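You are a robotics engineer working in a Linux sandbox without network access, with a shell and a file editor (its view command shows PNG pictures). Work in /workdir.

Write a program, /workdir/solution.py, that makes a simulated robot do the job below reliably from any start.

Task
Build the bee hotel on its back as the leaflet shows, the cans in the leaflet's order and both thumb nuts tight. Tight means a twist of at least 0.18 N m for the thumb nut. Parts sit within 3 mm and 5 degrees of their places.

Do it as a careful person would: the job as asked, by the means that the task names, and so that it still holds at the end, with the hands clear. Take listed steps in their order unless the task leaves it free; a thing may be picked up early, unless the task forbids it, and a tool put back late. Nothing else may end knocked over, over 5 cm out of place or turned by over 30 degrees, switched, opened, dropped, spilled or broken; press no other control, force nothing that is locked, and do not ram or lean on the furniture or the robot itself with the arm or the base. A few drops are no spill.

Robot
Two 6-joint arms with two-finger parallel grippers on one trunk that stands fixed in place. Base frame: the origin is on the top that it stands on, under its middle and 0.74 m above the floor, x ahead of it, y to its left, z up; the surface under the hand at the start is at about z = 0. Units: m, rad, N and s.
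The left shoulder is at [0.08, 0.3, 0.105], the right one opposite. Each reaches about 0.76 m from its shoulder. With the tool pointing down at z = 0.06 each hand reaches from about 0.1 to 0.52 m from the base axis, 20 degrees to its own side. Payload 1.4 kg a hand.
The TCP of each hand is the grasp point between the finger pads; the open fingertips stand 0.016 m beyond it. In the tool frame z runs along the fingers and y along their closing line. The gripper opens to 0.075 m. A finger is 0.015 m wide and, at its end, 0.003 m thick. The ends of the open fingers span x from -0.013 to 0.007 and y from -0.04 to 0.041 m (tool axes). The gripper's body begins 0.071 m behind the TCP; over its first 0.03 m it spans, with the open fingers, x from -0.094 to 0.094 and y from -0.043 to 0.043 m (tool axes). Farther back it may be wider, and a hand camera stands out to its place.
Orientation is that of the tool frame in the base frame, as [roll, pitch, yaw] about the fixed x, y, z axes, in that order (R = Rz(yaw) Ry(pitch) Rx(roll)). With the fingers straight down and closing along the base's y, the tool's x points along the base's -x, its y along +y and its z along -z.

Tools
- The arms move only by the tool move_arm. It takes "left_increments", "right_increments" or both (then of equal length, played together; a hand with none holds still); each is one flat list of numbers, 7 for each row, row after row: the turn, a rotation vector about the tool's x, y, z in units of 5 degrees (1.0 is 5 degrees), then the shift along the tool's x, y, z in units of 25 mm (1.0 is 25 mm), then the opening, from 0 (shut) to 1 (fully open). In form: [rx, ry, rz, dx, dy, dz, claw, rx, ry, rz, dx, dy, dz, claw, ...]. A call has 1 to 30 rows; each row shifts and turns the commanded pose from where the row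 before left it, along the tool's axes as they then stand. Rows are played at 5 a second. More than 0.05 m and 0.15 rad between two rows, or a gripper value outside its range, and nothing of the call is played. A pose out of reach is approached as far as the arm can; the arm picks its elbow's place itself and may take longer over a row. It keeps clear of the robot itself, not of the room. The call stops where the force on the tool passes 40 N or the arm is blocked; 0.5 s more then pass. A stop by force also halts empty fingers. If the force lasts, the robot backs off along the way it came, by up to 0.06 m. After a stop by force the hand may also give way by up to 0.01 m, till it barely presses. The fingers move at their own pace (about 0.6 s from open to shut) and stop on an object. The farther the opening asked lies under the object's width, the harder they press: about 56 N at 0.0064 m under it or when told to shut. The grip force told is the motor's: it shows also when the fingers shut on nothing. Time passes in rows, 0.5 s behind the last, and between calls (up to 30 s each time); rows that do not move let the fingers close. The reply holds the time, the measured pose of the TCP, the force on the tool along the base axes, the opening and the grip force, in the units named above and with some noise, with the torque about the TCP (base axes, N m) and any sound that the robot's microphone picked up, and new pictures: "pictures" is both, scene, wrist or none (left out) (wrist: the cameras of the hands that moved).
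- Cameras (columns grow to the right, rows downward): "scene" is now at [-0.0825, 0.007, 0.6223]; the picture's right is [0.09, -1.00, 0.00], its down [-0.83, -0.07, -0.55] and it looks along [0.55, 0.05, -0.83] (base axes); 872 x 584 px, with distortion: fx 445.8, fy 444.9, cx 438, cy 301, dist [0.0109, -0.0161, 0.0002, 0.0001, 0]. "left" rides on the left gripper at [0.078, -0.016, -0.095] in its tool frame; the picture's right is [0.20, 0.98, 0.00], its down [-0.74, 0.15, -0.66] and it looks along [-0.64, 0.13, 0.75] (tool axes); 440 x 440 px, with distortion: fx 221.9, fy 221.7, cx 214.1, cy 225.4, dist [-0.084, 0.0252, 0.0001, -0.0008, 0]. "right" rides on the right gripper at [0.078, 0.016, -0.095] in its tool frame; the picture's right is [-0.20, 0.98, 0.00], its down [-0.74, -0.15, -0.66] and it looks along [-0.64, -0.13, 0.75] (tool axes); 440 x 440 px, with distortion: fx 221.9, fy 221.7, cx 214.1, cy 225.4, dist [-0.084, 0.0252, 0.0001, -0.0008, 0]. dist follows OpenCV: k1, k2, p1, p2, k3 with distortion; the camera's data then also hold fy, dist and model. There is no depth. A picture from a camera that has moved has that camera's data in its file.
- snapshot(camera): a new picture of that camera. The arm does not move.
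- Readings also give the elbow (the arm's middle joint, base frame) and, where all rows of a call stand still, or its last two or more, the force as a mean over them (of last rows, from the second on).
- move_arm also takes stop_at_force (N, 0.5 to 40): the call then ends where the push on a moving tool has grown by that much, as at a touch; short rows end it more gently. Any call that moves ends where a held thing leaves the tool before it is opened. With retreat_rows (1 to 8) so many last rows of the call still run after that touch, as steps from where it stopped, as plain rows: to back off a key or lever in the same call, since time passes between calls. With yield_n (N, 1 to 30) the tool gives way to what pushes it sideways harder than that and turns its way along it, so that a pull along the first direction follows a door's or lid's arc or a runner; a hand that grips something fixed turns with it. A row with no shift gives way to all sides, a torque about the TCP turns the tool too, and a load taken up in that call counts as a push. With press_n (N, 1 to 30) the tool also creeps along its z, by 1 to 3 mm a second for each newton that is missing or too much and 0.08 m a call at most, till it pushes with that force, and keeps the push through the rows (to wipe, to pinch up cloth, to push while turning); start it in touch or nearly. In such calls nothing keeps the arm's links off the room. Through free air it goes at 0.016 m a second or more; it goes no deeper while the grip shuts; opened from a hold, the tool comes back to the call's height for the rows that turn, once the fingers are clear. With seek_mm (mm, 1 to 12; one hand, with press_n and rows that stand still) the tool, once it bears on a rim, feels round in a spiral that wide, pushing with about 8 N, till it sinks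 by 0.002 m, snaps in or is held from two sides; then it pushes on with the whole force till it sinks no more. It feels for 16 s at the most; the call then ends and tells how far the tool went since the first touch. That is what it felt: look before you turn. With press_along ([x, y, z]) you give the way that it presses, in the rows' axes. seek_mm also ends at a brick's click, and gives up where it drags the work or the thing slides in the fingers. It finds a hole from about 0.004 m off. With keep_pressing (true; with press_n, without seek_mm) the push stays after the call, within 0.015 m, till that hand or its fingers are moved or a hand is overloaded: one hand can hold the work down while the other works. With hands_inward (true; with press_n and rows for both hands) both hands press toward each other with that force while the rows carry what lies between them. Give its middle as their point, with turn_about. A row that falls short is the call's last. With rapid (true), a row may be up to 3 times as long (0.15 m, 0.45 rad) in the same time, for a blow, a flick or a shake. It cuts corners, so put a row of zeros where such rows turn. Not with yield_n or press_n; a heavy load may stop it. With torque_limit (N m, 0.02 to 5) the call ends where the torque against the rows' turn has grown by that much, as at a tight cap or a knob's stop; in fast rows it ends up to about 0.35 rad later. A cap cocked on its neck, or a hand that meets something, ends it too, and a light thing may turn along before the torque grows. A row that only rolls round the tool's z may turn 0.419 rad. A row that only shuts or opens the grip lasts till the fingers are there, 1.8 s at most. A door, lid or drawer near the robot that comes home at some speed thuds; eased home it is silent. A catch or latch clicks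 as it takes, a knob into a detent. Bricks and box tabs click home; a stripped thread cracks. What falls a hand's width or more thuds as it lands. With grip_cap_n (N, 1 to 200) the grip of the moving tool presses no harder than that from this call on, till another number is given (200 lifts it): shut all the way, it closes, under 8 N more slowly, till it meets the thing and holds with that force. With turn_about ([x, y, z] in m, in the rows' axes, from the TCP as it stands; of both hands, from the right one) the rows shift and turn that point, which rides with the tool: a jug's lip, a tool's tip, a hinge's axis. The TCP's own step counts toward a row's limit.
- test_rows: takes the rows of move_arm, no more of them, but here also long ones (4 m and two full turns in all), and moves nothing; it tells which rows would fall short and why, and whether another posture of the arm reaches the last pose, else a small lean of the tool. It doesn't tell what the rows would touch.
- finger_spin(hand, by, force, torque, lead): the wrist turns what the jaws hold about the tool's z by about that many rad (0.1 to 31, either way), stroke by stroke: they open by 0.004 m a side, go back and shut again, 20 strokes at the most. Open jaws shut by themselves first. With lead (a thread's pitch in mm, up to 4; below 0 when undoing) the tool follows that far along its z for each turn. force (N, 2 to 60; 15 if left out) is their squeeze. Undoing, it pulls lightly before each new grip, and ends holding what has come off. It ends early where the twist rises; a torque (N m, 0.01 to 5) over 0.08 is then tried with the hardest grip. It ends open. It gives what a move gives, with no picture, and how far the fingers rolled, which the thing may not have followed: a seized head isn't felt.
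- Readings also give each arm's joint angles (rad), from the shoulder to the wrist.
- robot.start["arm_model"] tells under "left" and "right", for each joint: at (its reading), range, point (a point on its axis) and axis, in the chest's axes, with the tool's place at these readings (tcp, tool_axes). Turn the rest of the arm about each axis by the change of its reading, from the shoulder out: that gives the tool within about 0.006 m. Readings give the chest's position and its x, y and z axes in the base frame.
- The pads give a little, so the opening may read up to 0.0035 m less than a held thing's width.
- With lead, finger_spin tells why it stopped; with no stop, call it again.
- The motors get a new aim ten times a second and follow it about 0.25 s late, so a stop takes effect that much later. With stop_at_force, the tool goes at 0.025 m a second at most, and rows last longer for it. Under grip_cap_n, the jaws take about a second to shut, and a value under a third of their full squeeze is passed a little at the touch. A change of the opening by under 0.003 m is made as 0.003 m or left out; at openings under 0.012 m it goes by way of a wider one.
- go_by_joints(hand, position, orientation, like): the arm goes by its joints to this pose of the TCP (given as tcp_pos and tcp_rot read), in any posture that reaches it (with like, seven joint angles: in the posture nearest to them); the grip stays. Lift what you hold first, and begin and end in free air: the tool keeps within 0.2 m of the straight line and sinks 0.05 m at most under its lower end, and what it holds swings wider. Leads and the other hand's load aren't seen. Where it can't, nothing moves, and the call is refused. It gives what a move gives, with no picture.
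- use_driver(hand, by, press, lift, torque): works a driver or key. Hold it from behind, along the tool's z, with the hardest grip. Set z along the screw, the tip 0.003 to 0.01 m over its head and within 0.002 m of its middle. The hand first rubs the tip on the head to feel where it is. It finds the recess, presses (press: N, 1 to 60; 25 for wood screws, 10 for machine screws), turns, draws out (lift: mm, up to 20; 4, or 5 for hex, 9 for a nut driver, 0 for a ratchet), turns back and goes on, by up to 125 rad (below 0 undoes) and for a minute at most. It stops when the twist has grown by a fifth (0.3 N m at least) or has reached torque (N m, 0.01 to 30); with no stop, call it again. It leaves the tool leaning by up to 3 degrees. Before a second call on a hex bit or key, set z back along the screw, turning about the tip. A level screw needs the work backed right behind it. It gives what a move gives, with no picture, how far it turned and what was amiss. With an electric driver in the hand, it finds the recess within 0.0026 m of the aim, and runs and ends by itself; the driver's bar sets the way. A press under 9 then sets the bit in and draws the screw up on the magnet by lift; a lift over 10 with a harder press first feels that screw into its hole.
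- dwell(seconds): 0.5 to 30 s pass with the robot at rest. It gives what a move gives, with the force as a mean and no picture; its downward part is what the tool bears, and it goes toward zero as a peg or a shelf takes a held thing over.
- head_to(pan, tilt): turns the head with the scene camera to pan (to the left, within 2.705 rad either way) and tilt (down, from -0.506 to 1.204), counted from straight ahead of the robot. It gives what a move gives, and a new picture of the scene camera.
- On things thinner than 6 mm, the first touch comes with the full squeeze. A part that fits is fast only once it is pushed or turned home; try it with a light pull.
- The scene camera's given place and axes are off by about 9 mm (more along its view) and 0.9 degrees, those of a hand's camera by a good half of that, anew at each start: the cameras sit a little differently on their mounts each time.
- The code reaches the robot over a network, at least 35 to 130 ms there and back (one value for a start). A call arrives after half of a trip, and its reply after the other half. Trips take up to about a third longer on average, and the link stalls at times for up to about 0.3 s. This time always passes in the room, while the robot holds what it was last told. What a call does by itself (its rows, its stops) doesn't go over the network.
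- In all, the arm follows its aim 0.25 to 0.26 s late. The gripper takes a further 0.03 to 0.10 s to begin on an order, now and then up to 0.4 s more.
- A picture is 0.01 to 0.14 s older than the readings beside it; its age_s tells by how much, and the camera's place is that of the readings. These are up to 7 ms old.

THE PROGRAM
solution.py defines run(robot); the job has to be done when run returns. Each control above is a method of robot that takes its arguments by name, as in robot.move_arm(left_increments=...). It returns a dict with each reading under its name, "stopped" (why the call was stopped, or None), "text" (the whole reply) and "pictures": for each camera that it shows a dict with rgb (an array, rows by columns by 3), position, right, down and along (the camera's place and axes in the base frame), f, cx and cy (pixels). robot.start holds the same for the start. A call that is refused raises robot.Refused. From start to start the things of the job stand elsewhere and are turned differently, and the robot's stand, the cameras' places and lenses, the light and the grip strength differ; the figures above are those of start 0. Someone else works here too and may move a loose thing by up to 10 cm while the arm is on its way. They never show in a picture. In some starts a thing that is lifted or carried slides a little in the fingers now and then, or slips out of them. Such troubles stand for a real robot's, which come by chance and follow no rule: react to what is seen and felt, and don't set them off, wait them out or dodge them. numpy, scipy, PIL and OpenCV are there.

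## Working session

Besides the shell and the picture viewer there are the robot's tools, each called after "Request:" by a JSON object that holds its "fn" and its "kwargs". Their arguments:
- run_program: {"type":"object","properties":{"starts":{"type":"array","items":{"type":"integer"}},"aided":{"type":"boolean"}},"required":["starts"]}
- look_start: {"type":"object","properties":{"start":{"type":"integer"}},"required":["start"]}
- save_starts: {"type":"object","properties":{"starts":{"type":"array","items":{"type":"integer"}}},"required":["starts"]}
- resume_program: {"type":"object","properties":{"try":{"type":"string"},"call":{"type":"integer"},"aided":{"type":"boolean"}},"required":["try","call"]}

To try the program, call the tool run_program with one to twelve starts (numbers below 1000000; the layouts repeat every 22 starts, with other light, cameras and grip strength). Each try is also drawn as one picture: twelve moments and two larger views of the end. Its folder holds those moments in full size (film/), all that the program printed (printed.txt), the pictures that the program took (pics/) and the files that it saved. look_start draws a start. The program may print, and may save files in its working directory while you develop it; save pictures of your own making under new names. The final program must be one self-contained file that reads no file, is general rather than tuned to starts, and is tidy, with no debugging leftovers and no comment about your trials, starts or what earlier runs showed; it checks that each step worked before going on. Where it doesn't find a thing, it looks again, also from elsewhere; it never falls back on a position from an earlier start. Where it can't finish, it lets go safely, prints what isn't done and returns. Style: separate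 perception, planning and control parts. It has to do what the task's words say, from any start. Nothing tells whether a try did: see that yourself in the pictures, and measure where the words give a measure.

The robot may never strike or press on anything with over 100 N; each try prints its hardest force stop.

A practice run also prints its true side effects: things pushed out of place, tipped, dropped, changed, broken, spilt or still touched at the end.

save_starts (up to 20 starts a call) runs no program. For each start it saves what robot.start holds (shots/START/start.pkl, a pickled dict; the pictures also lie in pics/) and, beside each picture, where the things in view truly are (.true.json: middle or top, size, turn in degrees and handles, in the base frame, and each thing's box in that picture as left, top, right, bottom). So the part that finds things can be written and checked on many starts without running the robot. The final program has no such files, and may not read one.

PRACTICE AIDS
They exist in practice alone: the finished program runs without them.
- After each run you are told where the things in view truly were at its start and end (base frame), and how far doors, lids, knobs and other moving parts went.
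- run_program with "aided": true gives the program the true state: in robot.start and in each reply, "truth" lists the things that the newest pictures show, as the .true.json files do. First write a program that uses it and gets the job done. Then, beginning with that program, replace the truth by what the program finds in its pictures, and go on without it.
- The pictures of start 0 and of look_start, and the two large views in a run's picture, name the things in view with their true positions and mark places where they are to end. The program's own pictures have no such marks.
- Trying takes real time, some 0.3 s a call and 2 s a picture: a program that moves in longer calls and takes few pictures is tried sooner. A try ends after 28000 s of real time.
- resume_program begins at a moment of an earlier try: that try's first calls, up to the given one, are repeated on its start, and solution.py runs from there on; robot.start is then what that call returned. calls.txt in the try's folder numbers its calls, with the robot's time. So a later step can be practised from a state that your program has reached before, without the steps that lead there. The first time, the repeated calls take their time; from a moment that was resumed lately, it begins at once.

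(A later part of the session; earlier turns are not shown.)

View /workdir/tmp/leaf.png

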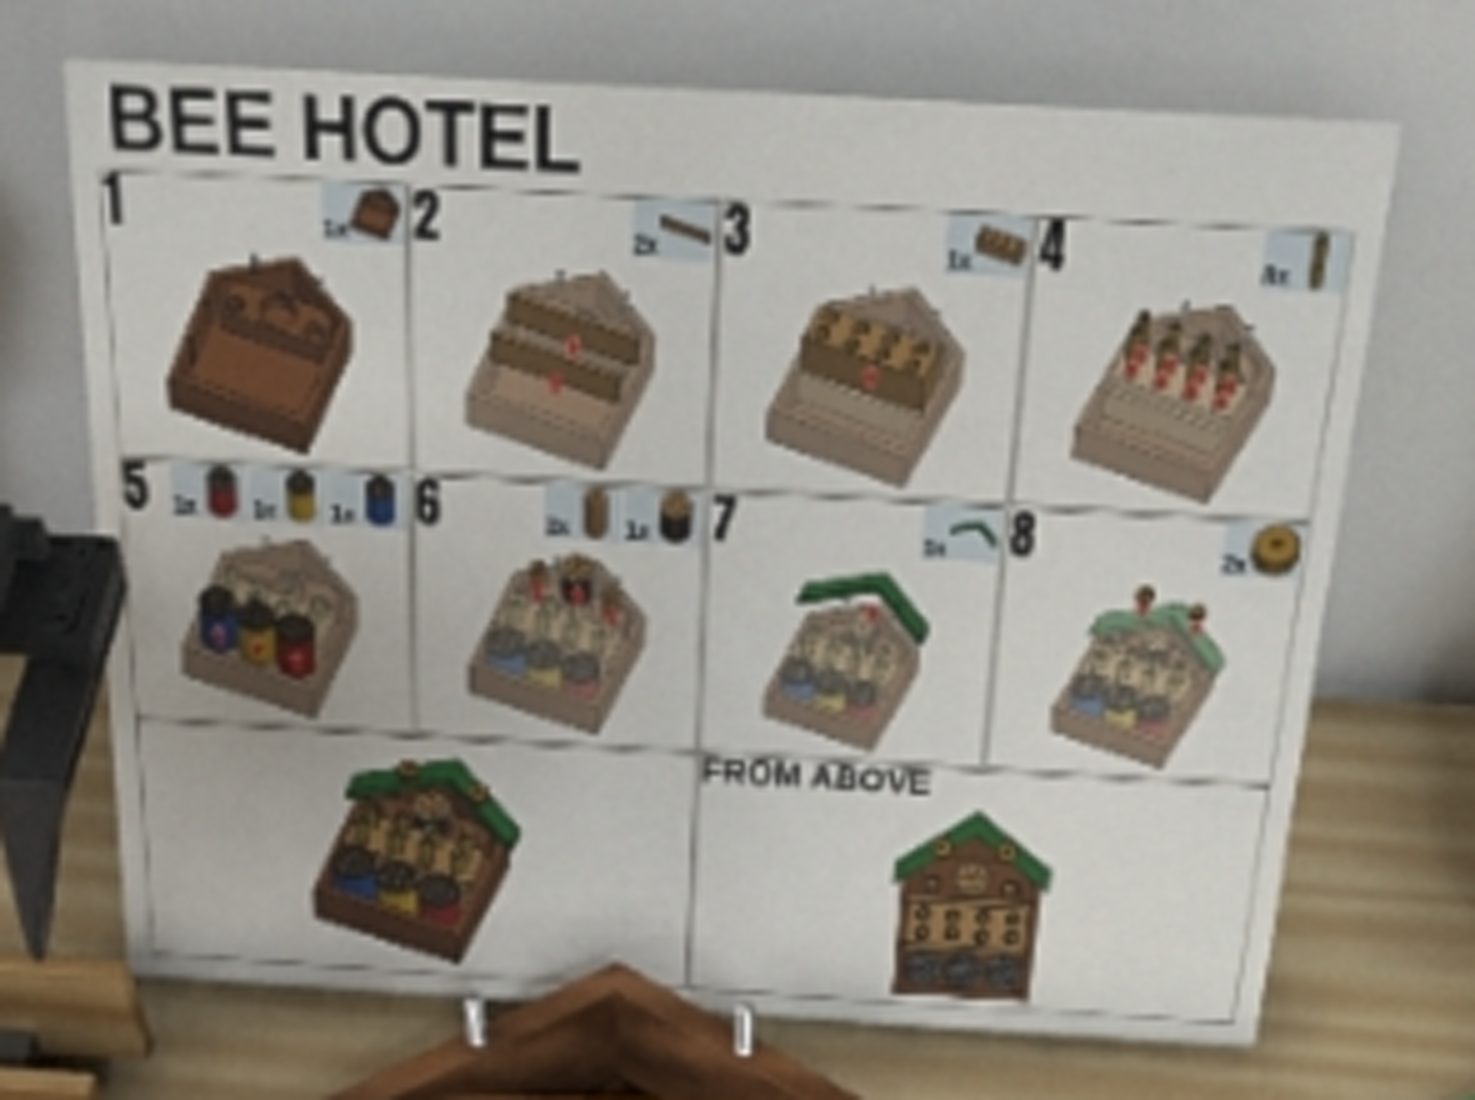

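View /workdir/tmp/tab.png

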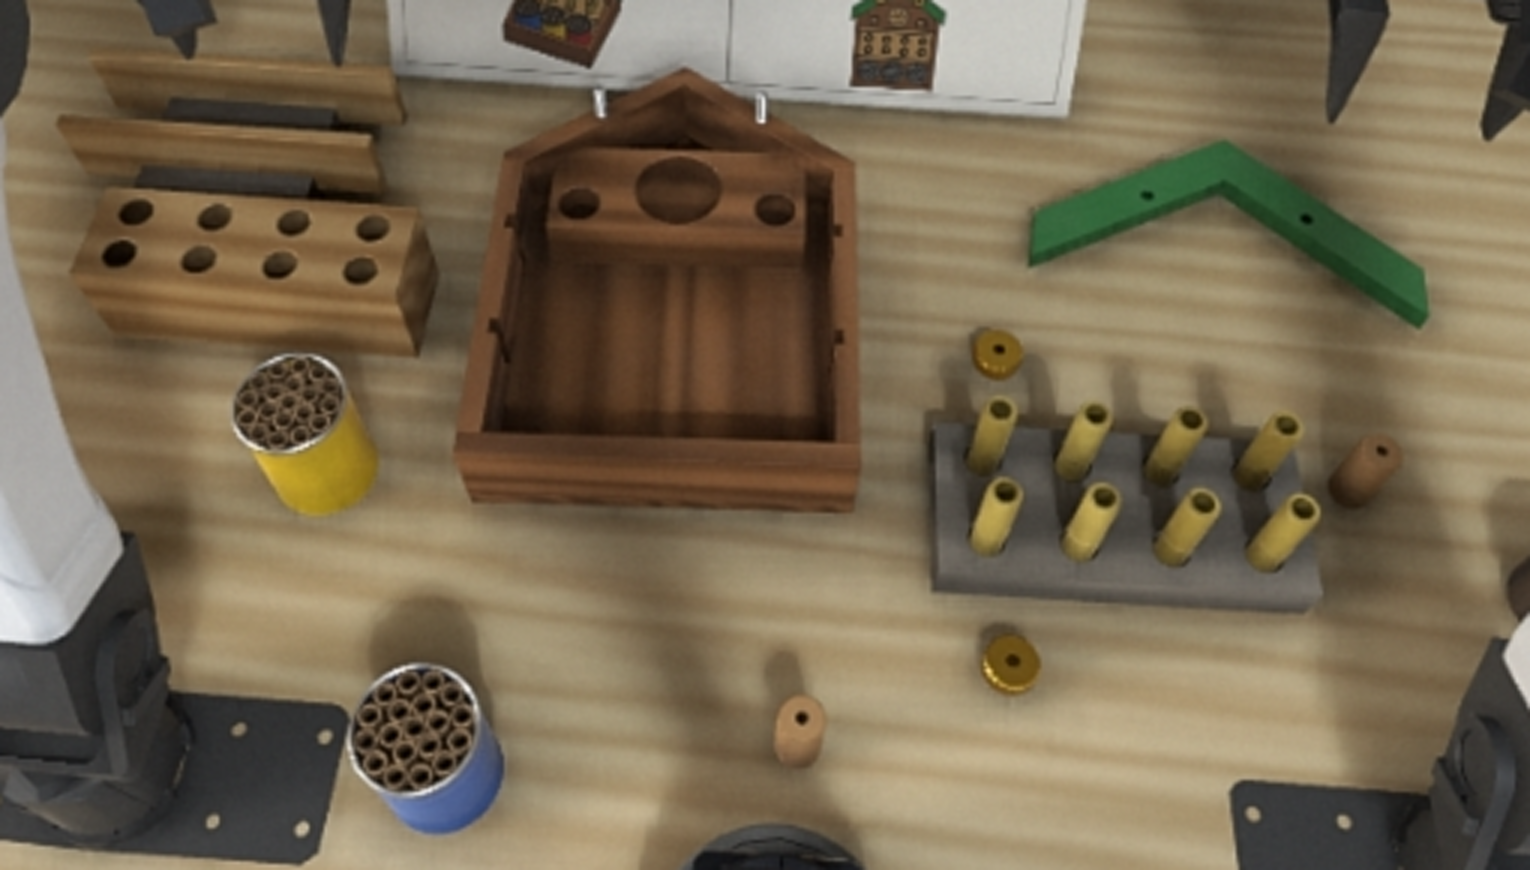

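View /workdir/tmp/m0.png

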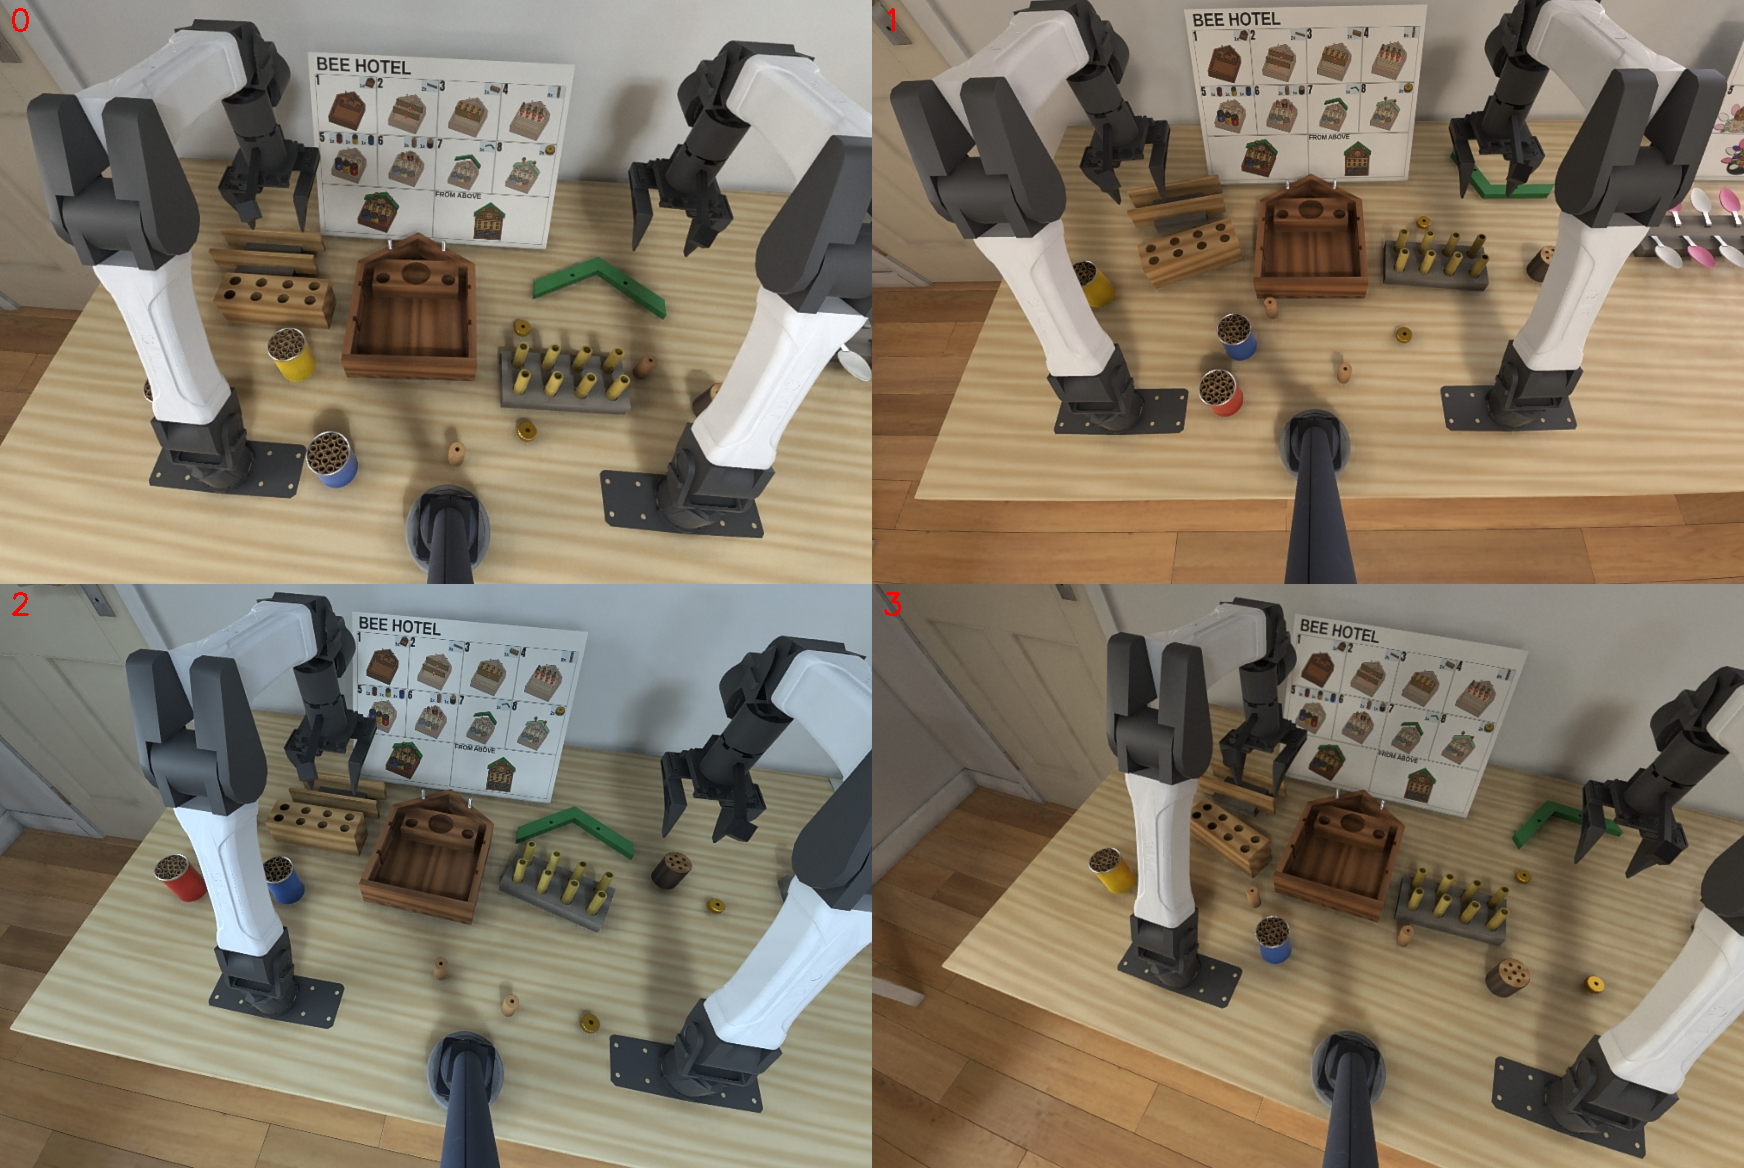

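View /workdir/tmp/m1.png

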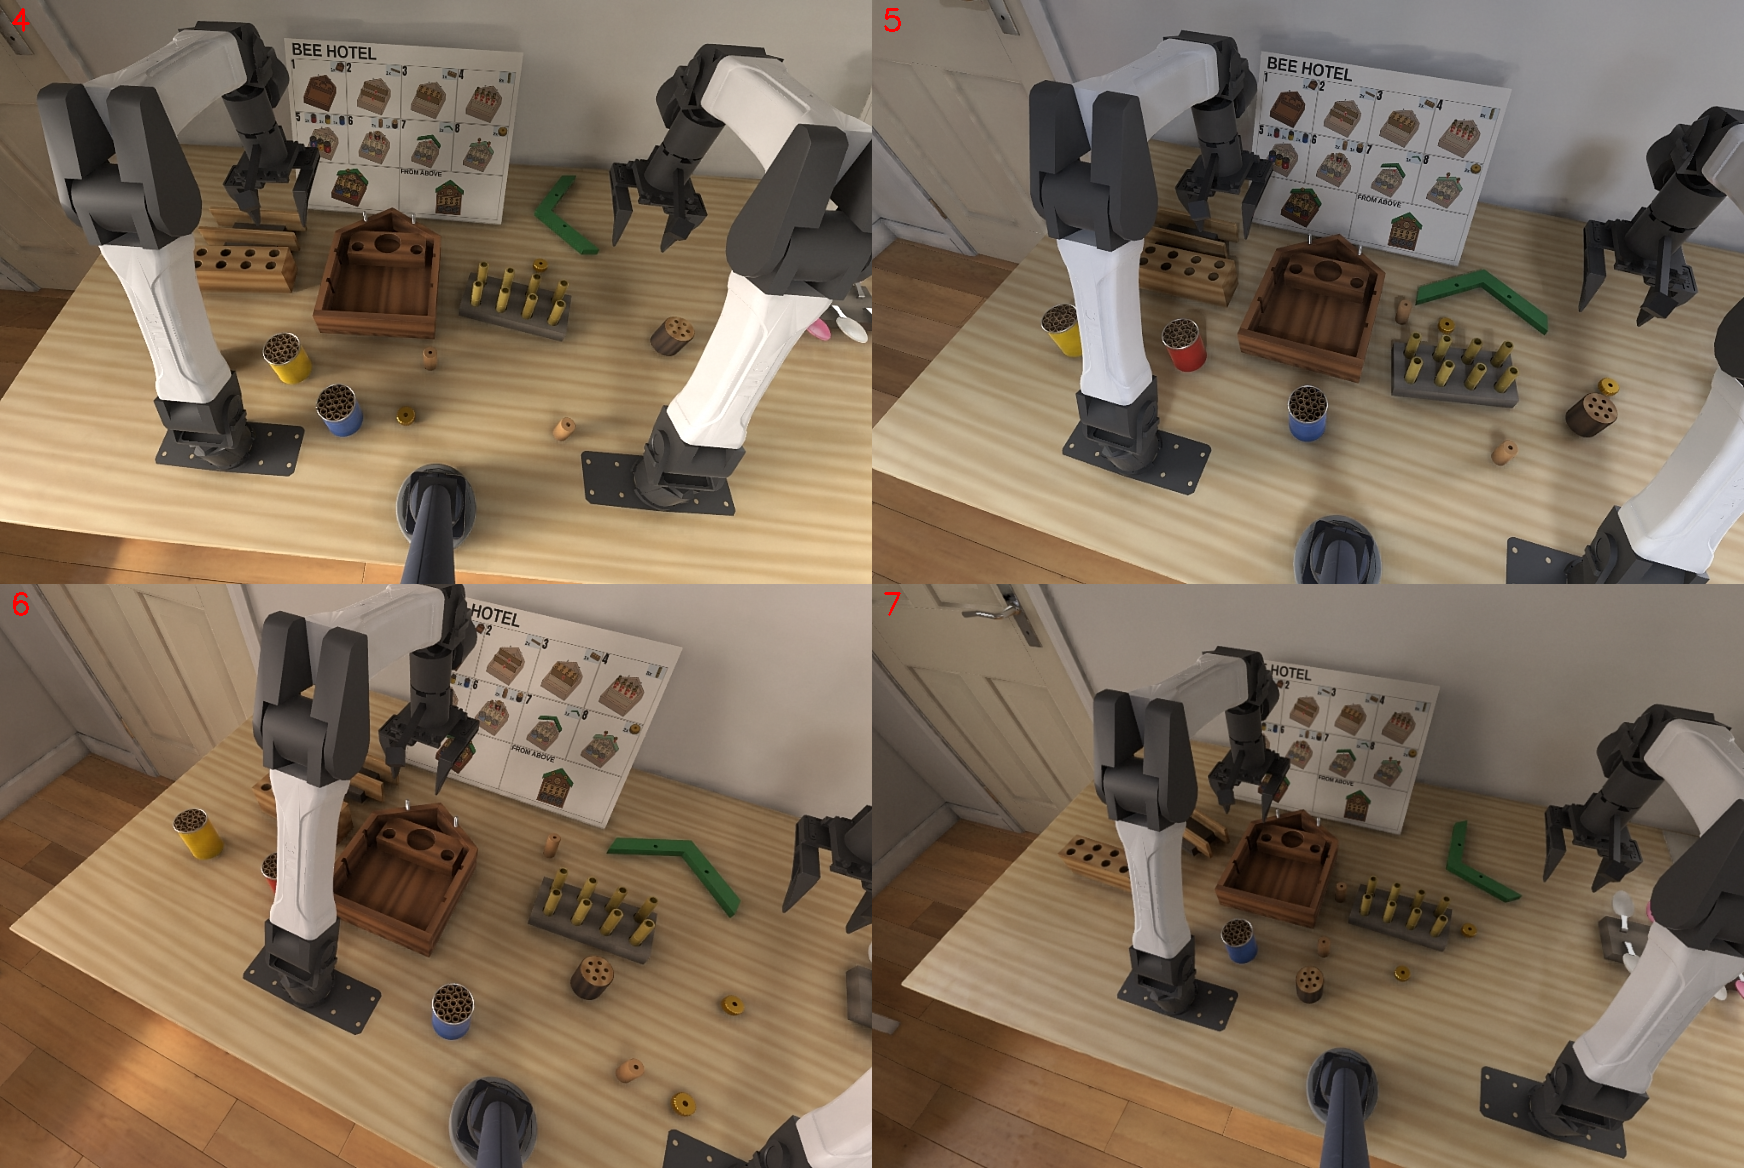

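View /workdir/tmp/m2.png

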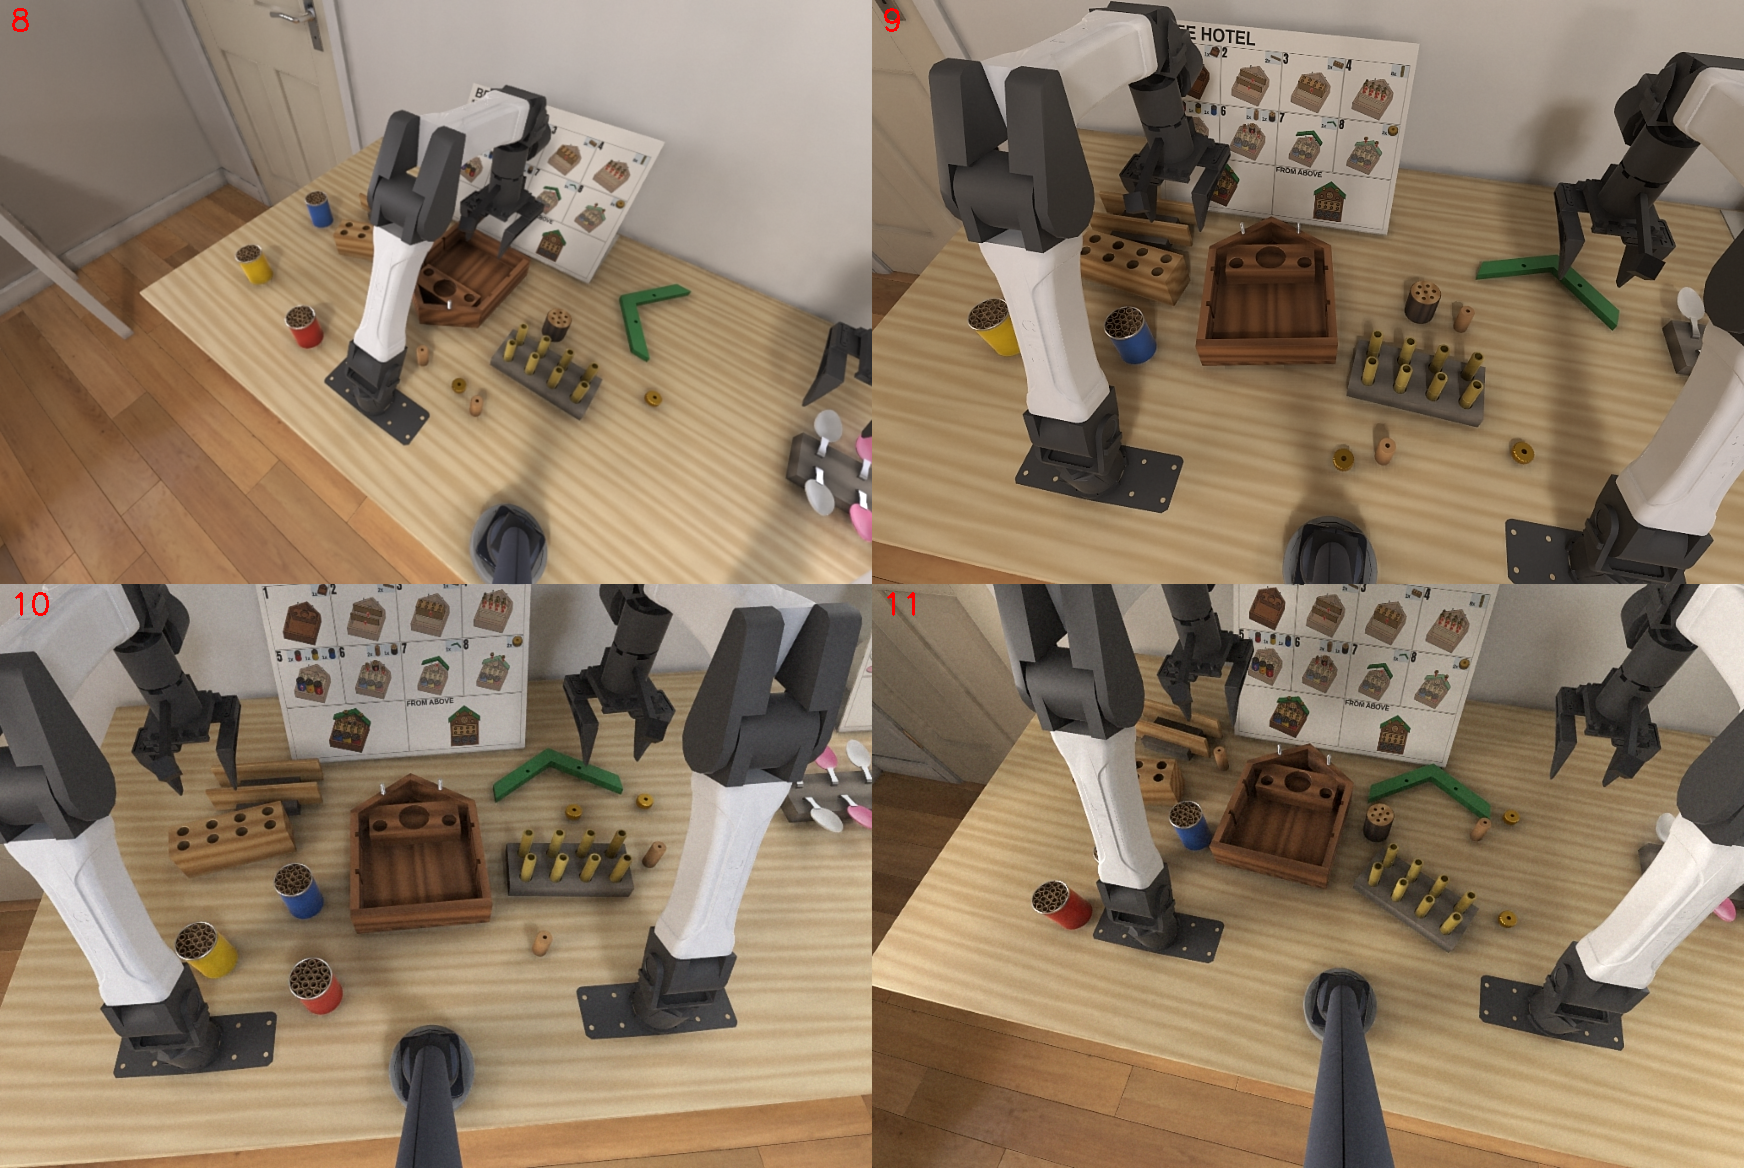

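```bash
cd /workdir; python3 -c "
import json,pickle
for s in range(22):
    th={}
    for c in ['scene','left','right']:
        for t in json.load(open(f'shots/{s}/pics/000_{c}.true.json'))['things']:
            th[(t['name'],tuple(t['centre']))]=t
    d=pickle.load(open(f'shots/{s}/start.pkl','rb'))
    print(s, d['pictures']['scene']['position'],d['head pan, tilt'])
    c=[k[1] for k in th if k[0]=='bamboo cane']
    print('   ', '; '.join(f\"{k[0].split()[-1]} {k[1][0]:.3f},{k[1][1]:.3f} {t['yaw']:.0f}\" for k,t in th.items() if k[0]!='bamboo cane'), '| canes',len(c), [round(sum(x[i] for x in c)/max(1,len(c)),3) for i in (0,1)])
    if s==0: names=set()
    for k,t in th.items(): names.add((k[0],tuple(t['size']),tuple(t['foot_top_z'])))
print(names)
"
```

```text
0 [-0.0825  0.007   0.6223] [0.089, 0.983]
    frame 0.332,0.076 -87; board 0.389,0.340 -90; board 0.441,0.341 -90; block 0.310,0.295 -90; can 0.069,0.152 -130; can 0.213,0.244 -119; can 0.140,0.389 -132; log 0.190,-0.369 -117 | canes 8 [0.213, -0.157]
1 [-8.860e-02  1.000e-04  6.159e-01] [0.002, 1.07]
    frame 0.384,0.003 -90; board 0.439,0.261 -77; board 0.490,0.272 -77; block 0.337,0.219 111; can 0.167,0.122 -86; can 0.270,0.385 106; can 0.076,0.139 -121; log 0.307,-0.418 -72 | canes 8 [0.317, -0.223]
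2 [-0.0851  0.0143  0.6207] [0.188, 1.004]
    frame 0.366,0.110 -94; board 0.436,0.325 -91; board 0.488,0.324 -91; block 0.368,0.334 -91; can 0.241,0.351 -135; can 0.372,0.497 53; can 0.214,0.524 158; log 0.389,-0.308 128 | canes 8 [0.323, -0.114]
3 [-0.0897  0.0239  0.6187] [0.326, 1.031]
    frame 0.375,0.110 -90; board 0.426,0.362 -95; board 0.478,0.358 -95; block 0.317,0.327 -110; can 0.144,0.164 65; can 0.176,0.486 -36; log 0.205,-0.197 -29; cork 0.227,-0.036 -86 | canes 8 [0.308, -0.1]
4 [-0.0825  0.0066  0.6223] [0.086, 0.984]
    frame 0.382,0.124 -89; board 0.425,0.386 -90; board 0.477,0.386 -90; block 0.351,0.374 -86; can 0.111,0.145 -134; can 0.185,0.242 -129; log 0.281,-0.360 10; cork 0.116,-0.173 106 | canes 8 [0.329, -0.11]
5 [-0.0813  0.0216  0.6267] [0.267, 0.929]
    frame 0.374,0.122 -90; board 0.418,0.400 -91; board 0.470,0.399 -91; block 0.350,0.359 -88; can 0.163,0.083 88; can 0.190,0.476 -58; can 0.216,0.293 125; log 0.279,-0.301 -87 | canes 8 [0.297, -0.108]
6 [-0.09    0.0333  0.622 ] [0.443, 0.988]
    frame 0.298,0.262 -90; board 0.427,0.468 -93; board 0.479,0.466 -93; block 0.326,0.489 -95; can 0.099,0.096 -177; can 0.195,0.607 -20; can 0.183,0.423 -116; log 0.231,-0.060 -122 | canes 8 [0.336, -0.038]
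7 [-0.0836  0.0231  0.6246] [0.293, 0.955]
    frame 0.375,0.210 -90; board 0.382,0.453 -112; board 0.430,0.433 -112; block 0.256,0.551 86; can 0.169,0.225 9; can 0.400,0.606 -158; log 0.131,0.086 55; cork 0.330,0.081 -76 | canes 8 [0.315, -0.039]
8 [-0.0927  0.0488  0.6285] [0.628, 0.906]
    frame 0.357,0.326 86; board 0.425,0.588 -92; board 0.477,0.586 -92; block 0.331,0.542 111; can 0.336,0.728 27; can 0.124,0.702 -18; can 0.078,0.490 113; log 0.371,0.106 -106 | canes 8 [0.276, 0.08]
9 [-0.0817  0.0145  0.6243] [0.183, 0.958]
    frame 0.369,0.150 -78; board 0.444,0.395 -90; board 0.496,0.395 -90; block 0.360,0.375 -99; can 0.236,0.321 -88; can 0.215,0.508 -122; log 0.379,-0.086 48; cork 0.363,-0.149 37 | canes 8 [0.251, -0.084]
10 [-0.0873 -0.0064  0.6174] [-0.087, 1.047]
    frame 0.327,0.001 -89; board 0.446,0.243 -90; board 0.498,0.243 -90; block 0.361,0.282 -77; can 0.255,0.172 -76; can 0.174,0.290 -78; can 0.112,0.140 147; cork 0.283,-0.359 -6 | canes 8 [0.274, -0.225]
11 [-0.0947  0.0135  0.6119] [0.204, 1.127]
    frame 0.316,0.143 -93; board 0.427,0.415 -99; board 0.478,0.407 -99; block 0.309,0.437 99; can 0.237,0.297 14; can 0.151,0.388 110; can 0.059,0.442 5; log 0.313,-0.011 170 | canes 8 [0.193, -0.088]
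12 [-0.0885 -0.001   0.6161] [-0.014, 1.066]
    frame 0.349,0.090 -90; board 0.423,0.355 -95; board 0.474,0.350 -95; block 0.335,0.336 -84; can 0.132,0.046 -75; can 0.361,0.482 -21; can 0.133,0.203 13; log 0.187,-0.140 22 | canes 8 [0.283, -0.124]
13 [-0.0877 -0.0044  0.6169] [-0.061, 1.056]
    frame 0.381,-0.013 -92; board 0.431,0.205 -76; board 0.481,0.217 -76; block 0.322,0.198 -93; can 0.127,0.208 -143; can 0.194,0.324 142; can 0.166,0.110 18; log 0.150,-0.424 88 | canes 8 [0.283, -0.247]
14 [-0.0876  0.0372  0.6265] [0.475, 0.932]
    frame 0.380,0.404 -95; board 0.385,0.627 -95; board 0.437,0.622 -95; block 0.171,0.603 -66; can 0.410,0.818 25; can 0.286,0.614 -105; log 0.174,0.132 59; cork 0.101,0.061 -53 | canes 8 [0.308, 0.164]
15 [-0.0929  0.0278  0.617 ] [0.393, 1.052]
    frame 0.379,0.211 -96; board 0.446,0.451 -89; board 0.498,0.452 -89; block 0.322,0.450 -54; can 0.148,0.197 122; can 0.328,0.640 -157; can 0.077,0.478 -83; log 0.229,-0.213 -156 | canes 8 [0.291, -0.026]
16 [-0.0804  0.0265  0.6296] [0.321, 0.894]
    frame 0.375,0.160 -90; board 0.442,0.430 -88; board 0.494,0.432 -88; block 0.312,0.351 -26; can 0.159,0.212 86; can 0.211,0.529 147; log 0.137,0.116 178; cork 0.275,-0.270 174 | canes 8 [0.315, -0.051]
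17 [-0.0902  0.0065  0.6147] [0.093, 1.086]
    frame 0.386,0.108 -89; board 0.446,0.361 -91; board 0.498,0.360 -91; block 0.369,0.327 -98; can 0.163,0.172 -144; can 0.192,0.299 -15; can 0.375,0.497 -129; log 0.372,-0.093 -96 | canes 8 [0.28, -0.125]
18 [-0.0961 -0.016   0.6113] [-0.246, 1.138]
    frame 0.357,-0.186 -87; board 0.368,0.075 -96; board 0.419,0.069 -96; block 0.283,0.037 -96; can 0.176,0.077 40; can 0.194,0.183 -167; can 0.143,-0.086 -6; log 0.440,-0.616 63 | canes 8 [0.264, -0.421]
19 [-0.0862  0.0121  0.6192] [0.162, 1.025]
    frame 0.375,0.095 -86; board 0.443,0.356 -90; board 0.495,0.356 -90; block 0.372,0.399 95; can 0.302,0.574 138; can 0.148,0.402 168; can 0.189,0.178 -130; log 0.230,-0.388 51 | canes 8 [0.279, -0.152]
20 [-0.0754  0.0148  0.6322] [0.173, 0.862]
    frame 0.254,0.148 -83; board 0.437,0.351 -100; board 0.488,0.342 -100; block 0.353,0.383 87; can 0.444,0.175 147; can 0.336,0.577 -164; log 0.352,-0.322 -159; cork 0.595,-0.109 -10 | canes 8 [0.35, -0.134]
21 [-0.0854 -0.0155  0.6206] [-0.204, 1.005]
    frame 0.378,-0.104 -95; board 0.442,0.124 -90; board 0.494,0.124 -90; block 0.353,0.139 -97; can 0.202,0.100 -164; can 0.264,0.259 -7; can 0.453,0.332 -65; log 0.138,-0.476 -133 | canes 8 [0.321, -0.386]
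{('cane block', (0.168, 0.056, 0.062), (0.0, 0.062)), ('nesting can', (0.053, 0.053, 0.072), (0.0, 0.072)), ('bamboo cane', (0.016, 0.016, 0.072), (0.006, 0.078)), ('divider board', (0.178, 0.008, 0.045), (0.008, 0.053)), ('drilled cork', (0.021, 0.021, 0.045), (0.0, 0.045)), ('bee hotel frame', (0.194, 0.253, 0.077), (0.0, 0.077)), ('drilled log', (0.046, 0.046, 0.054), (0.0, 0.054))}
```

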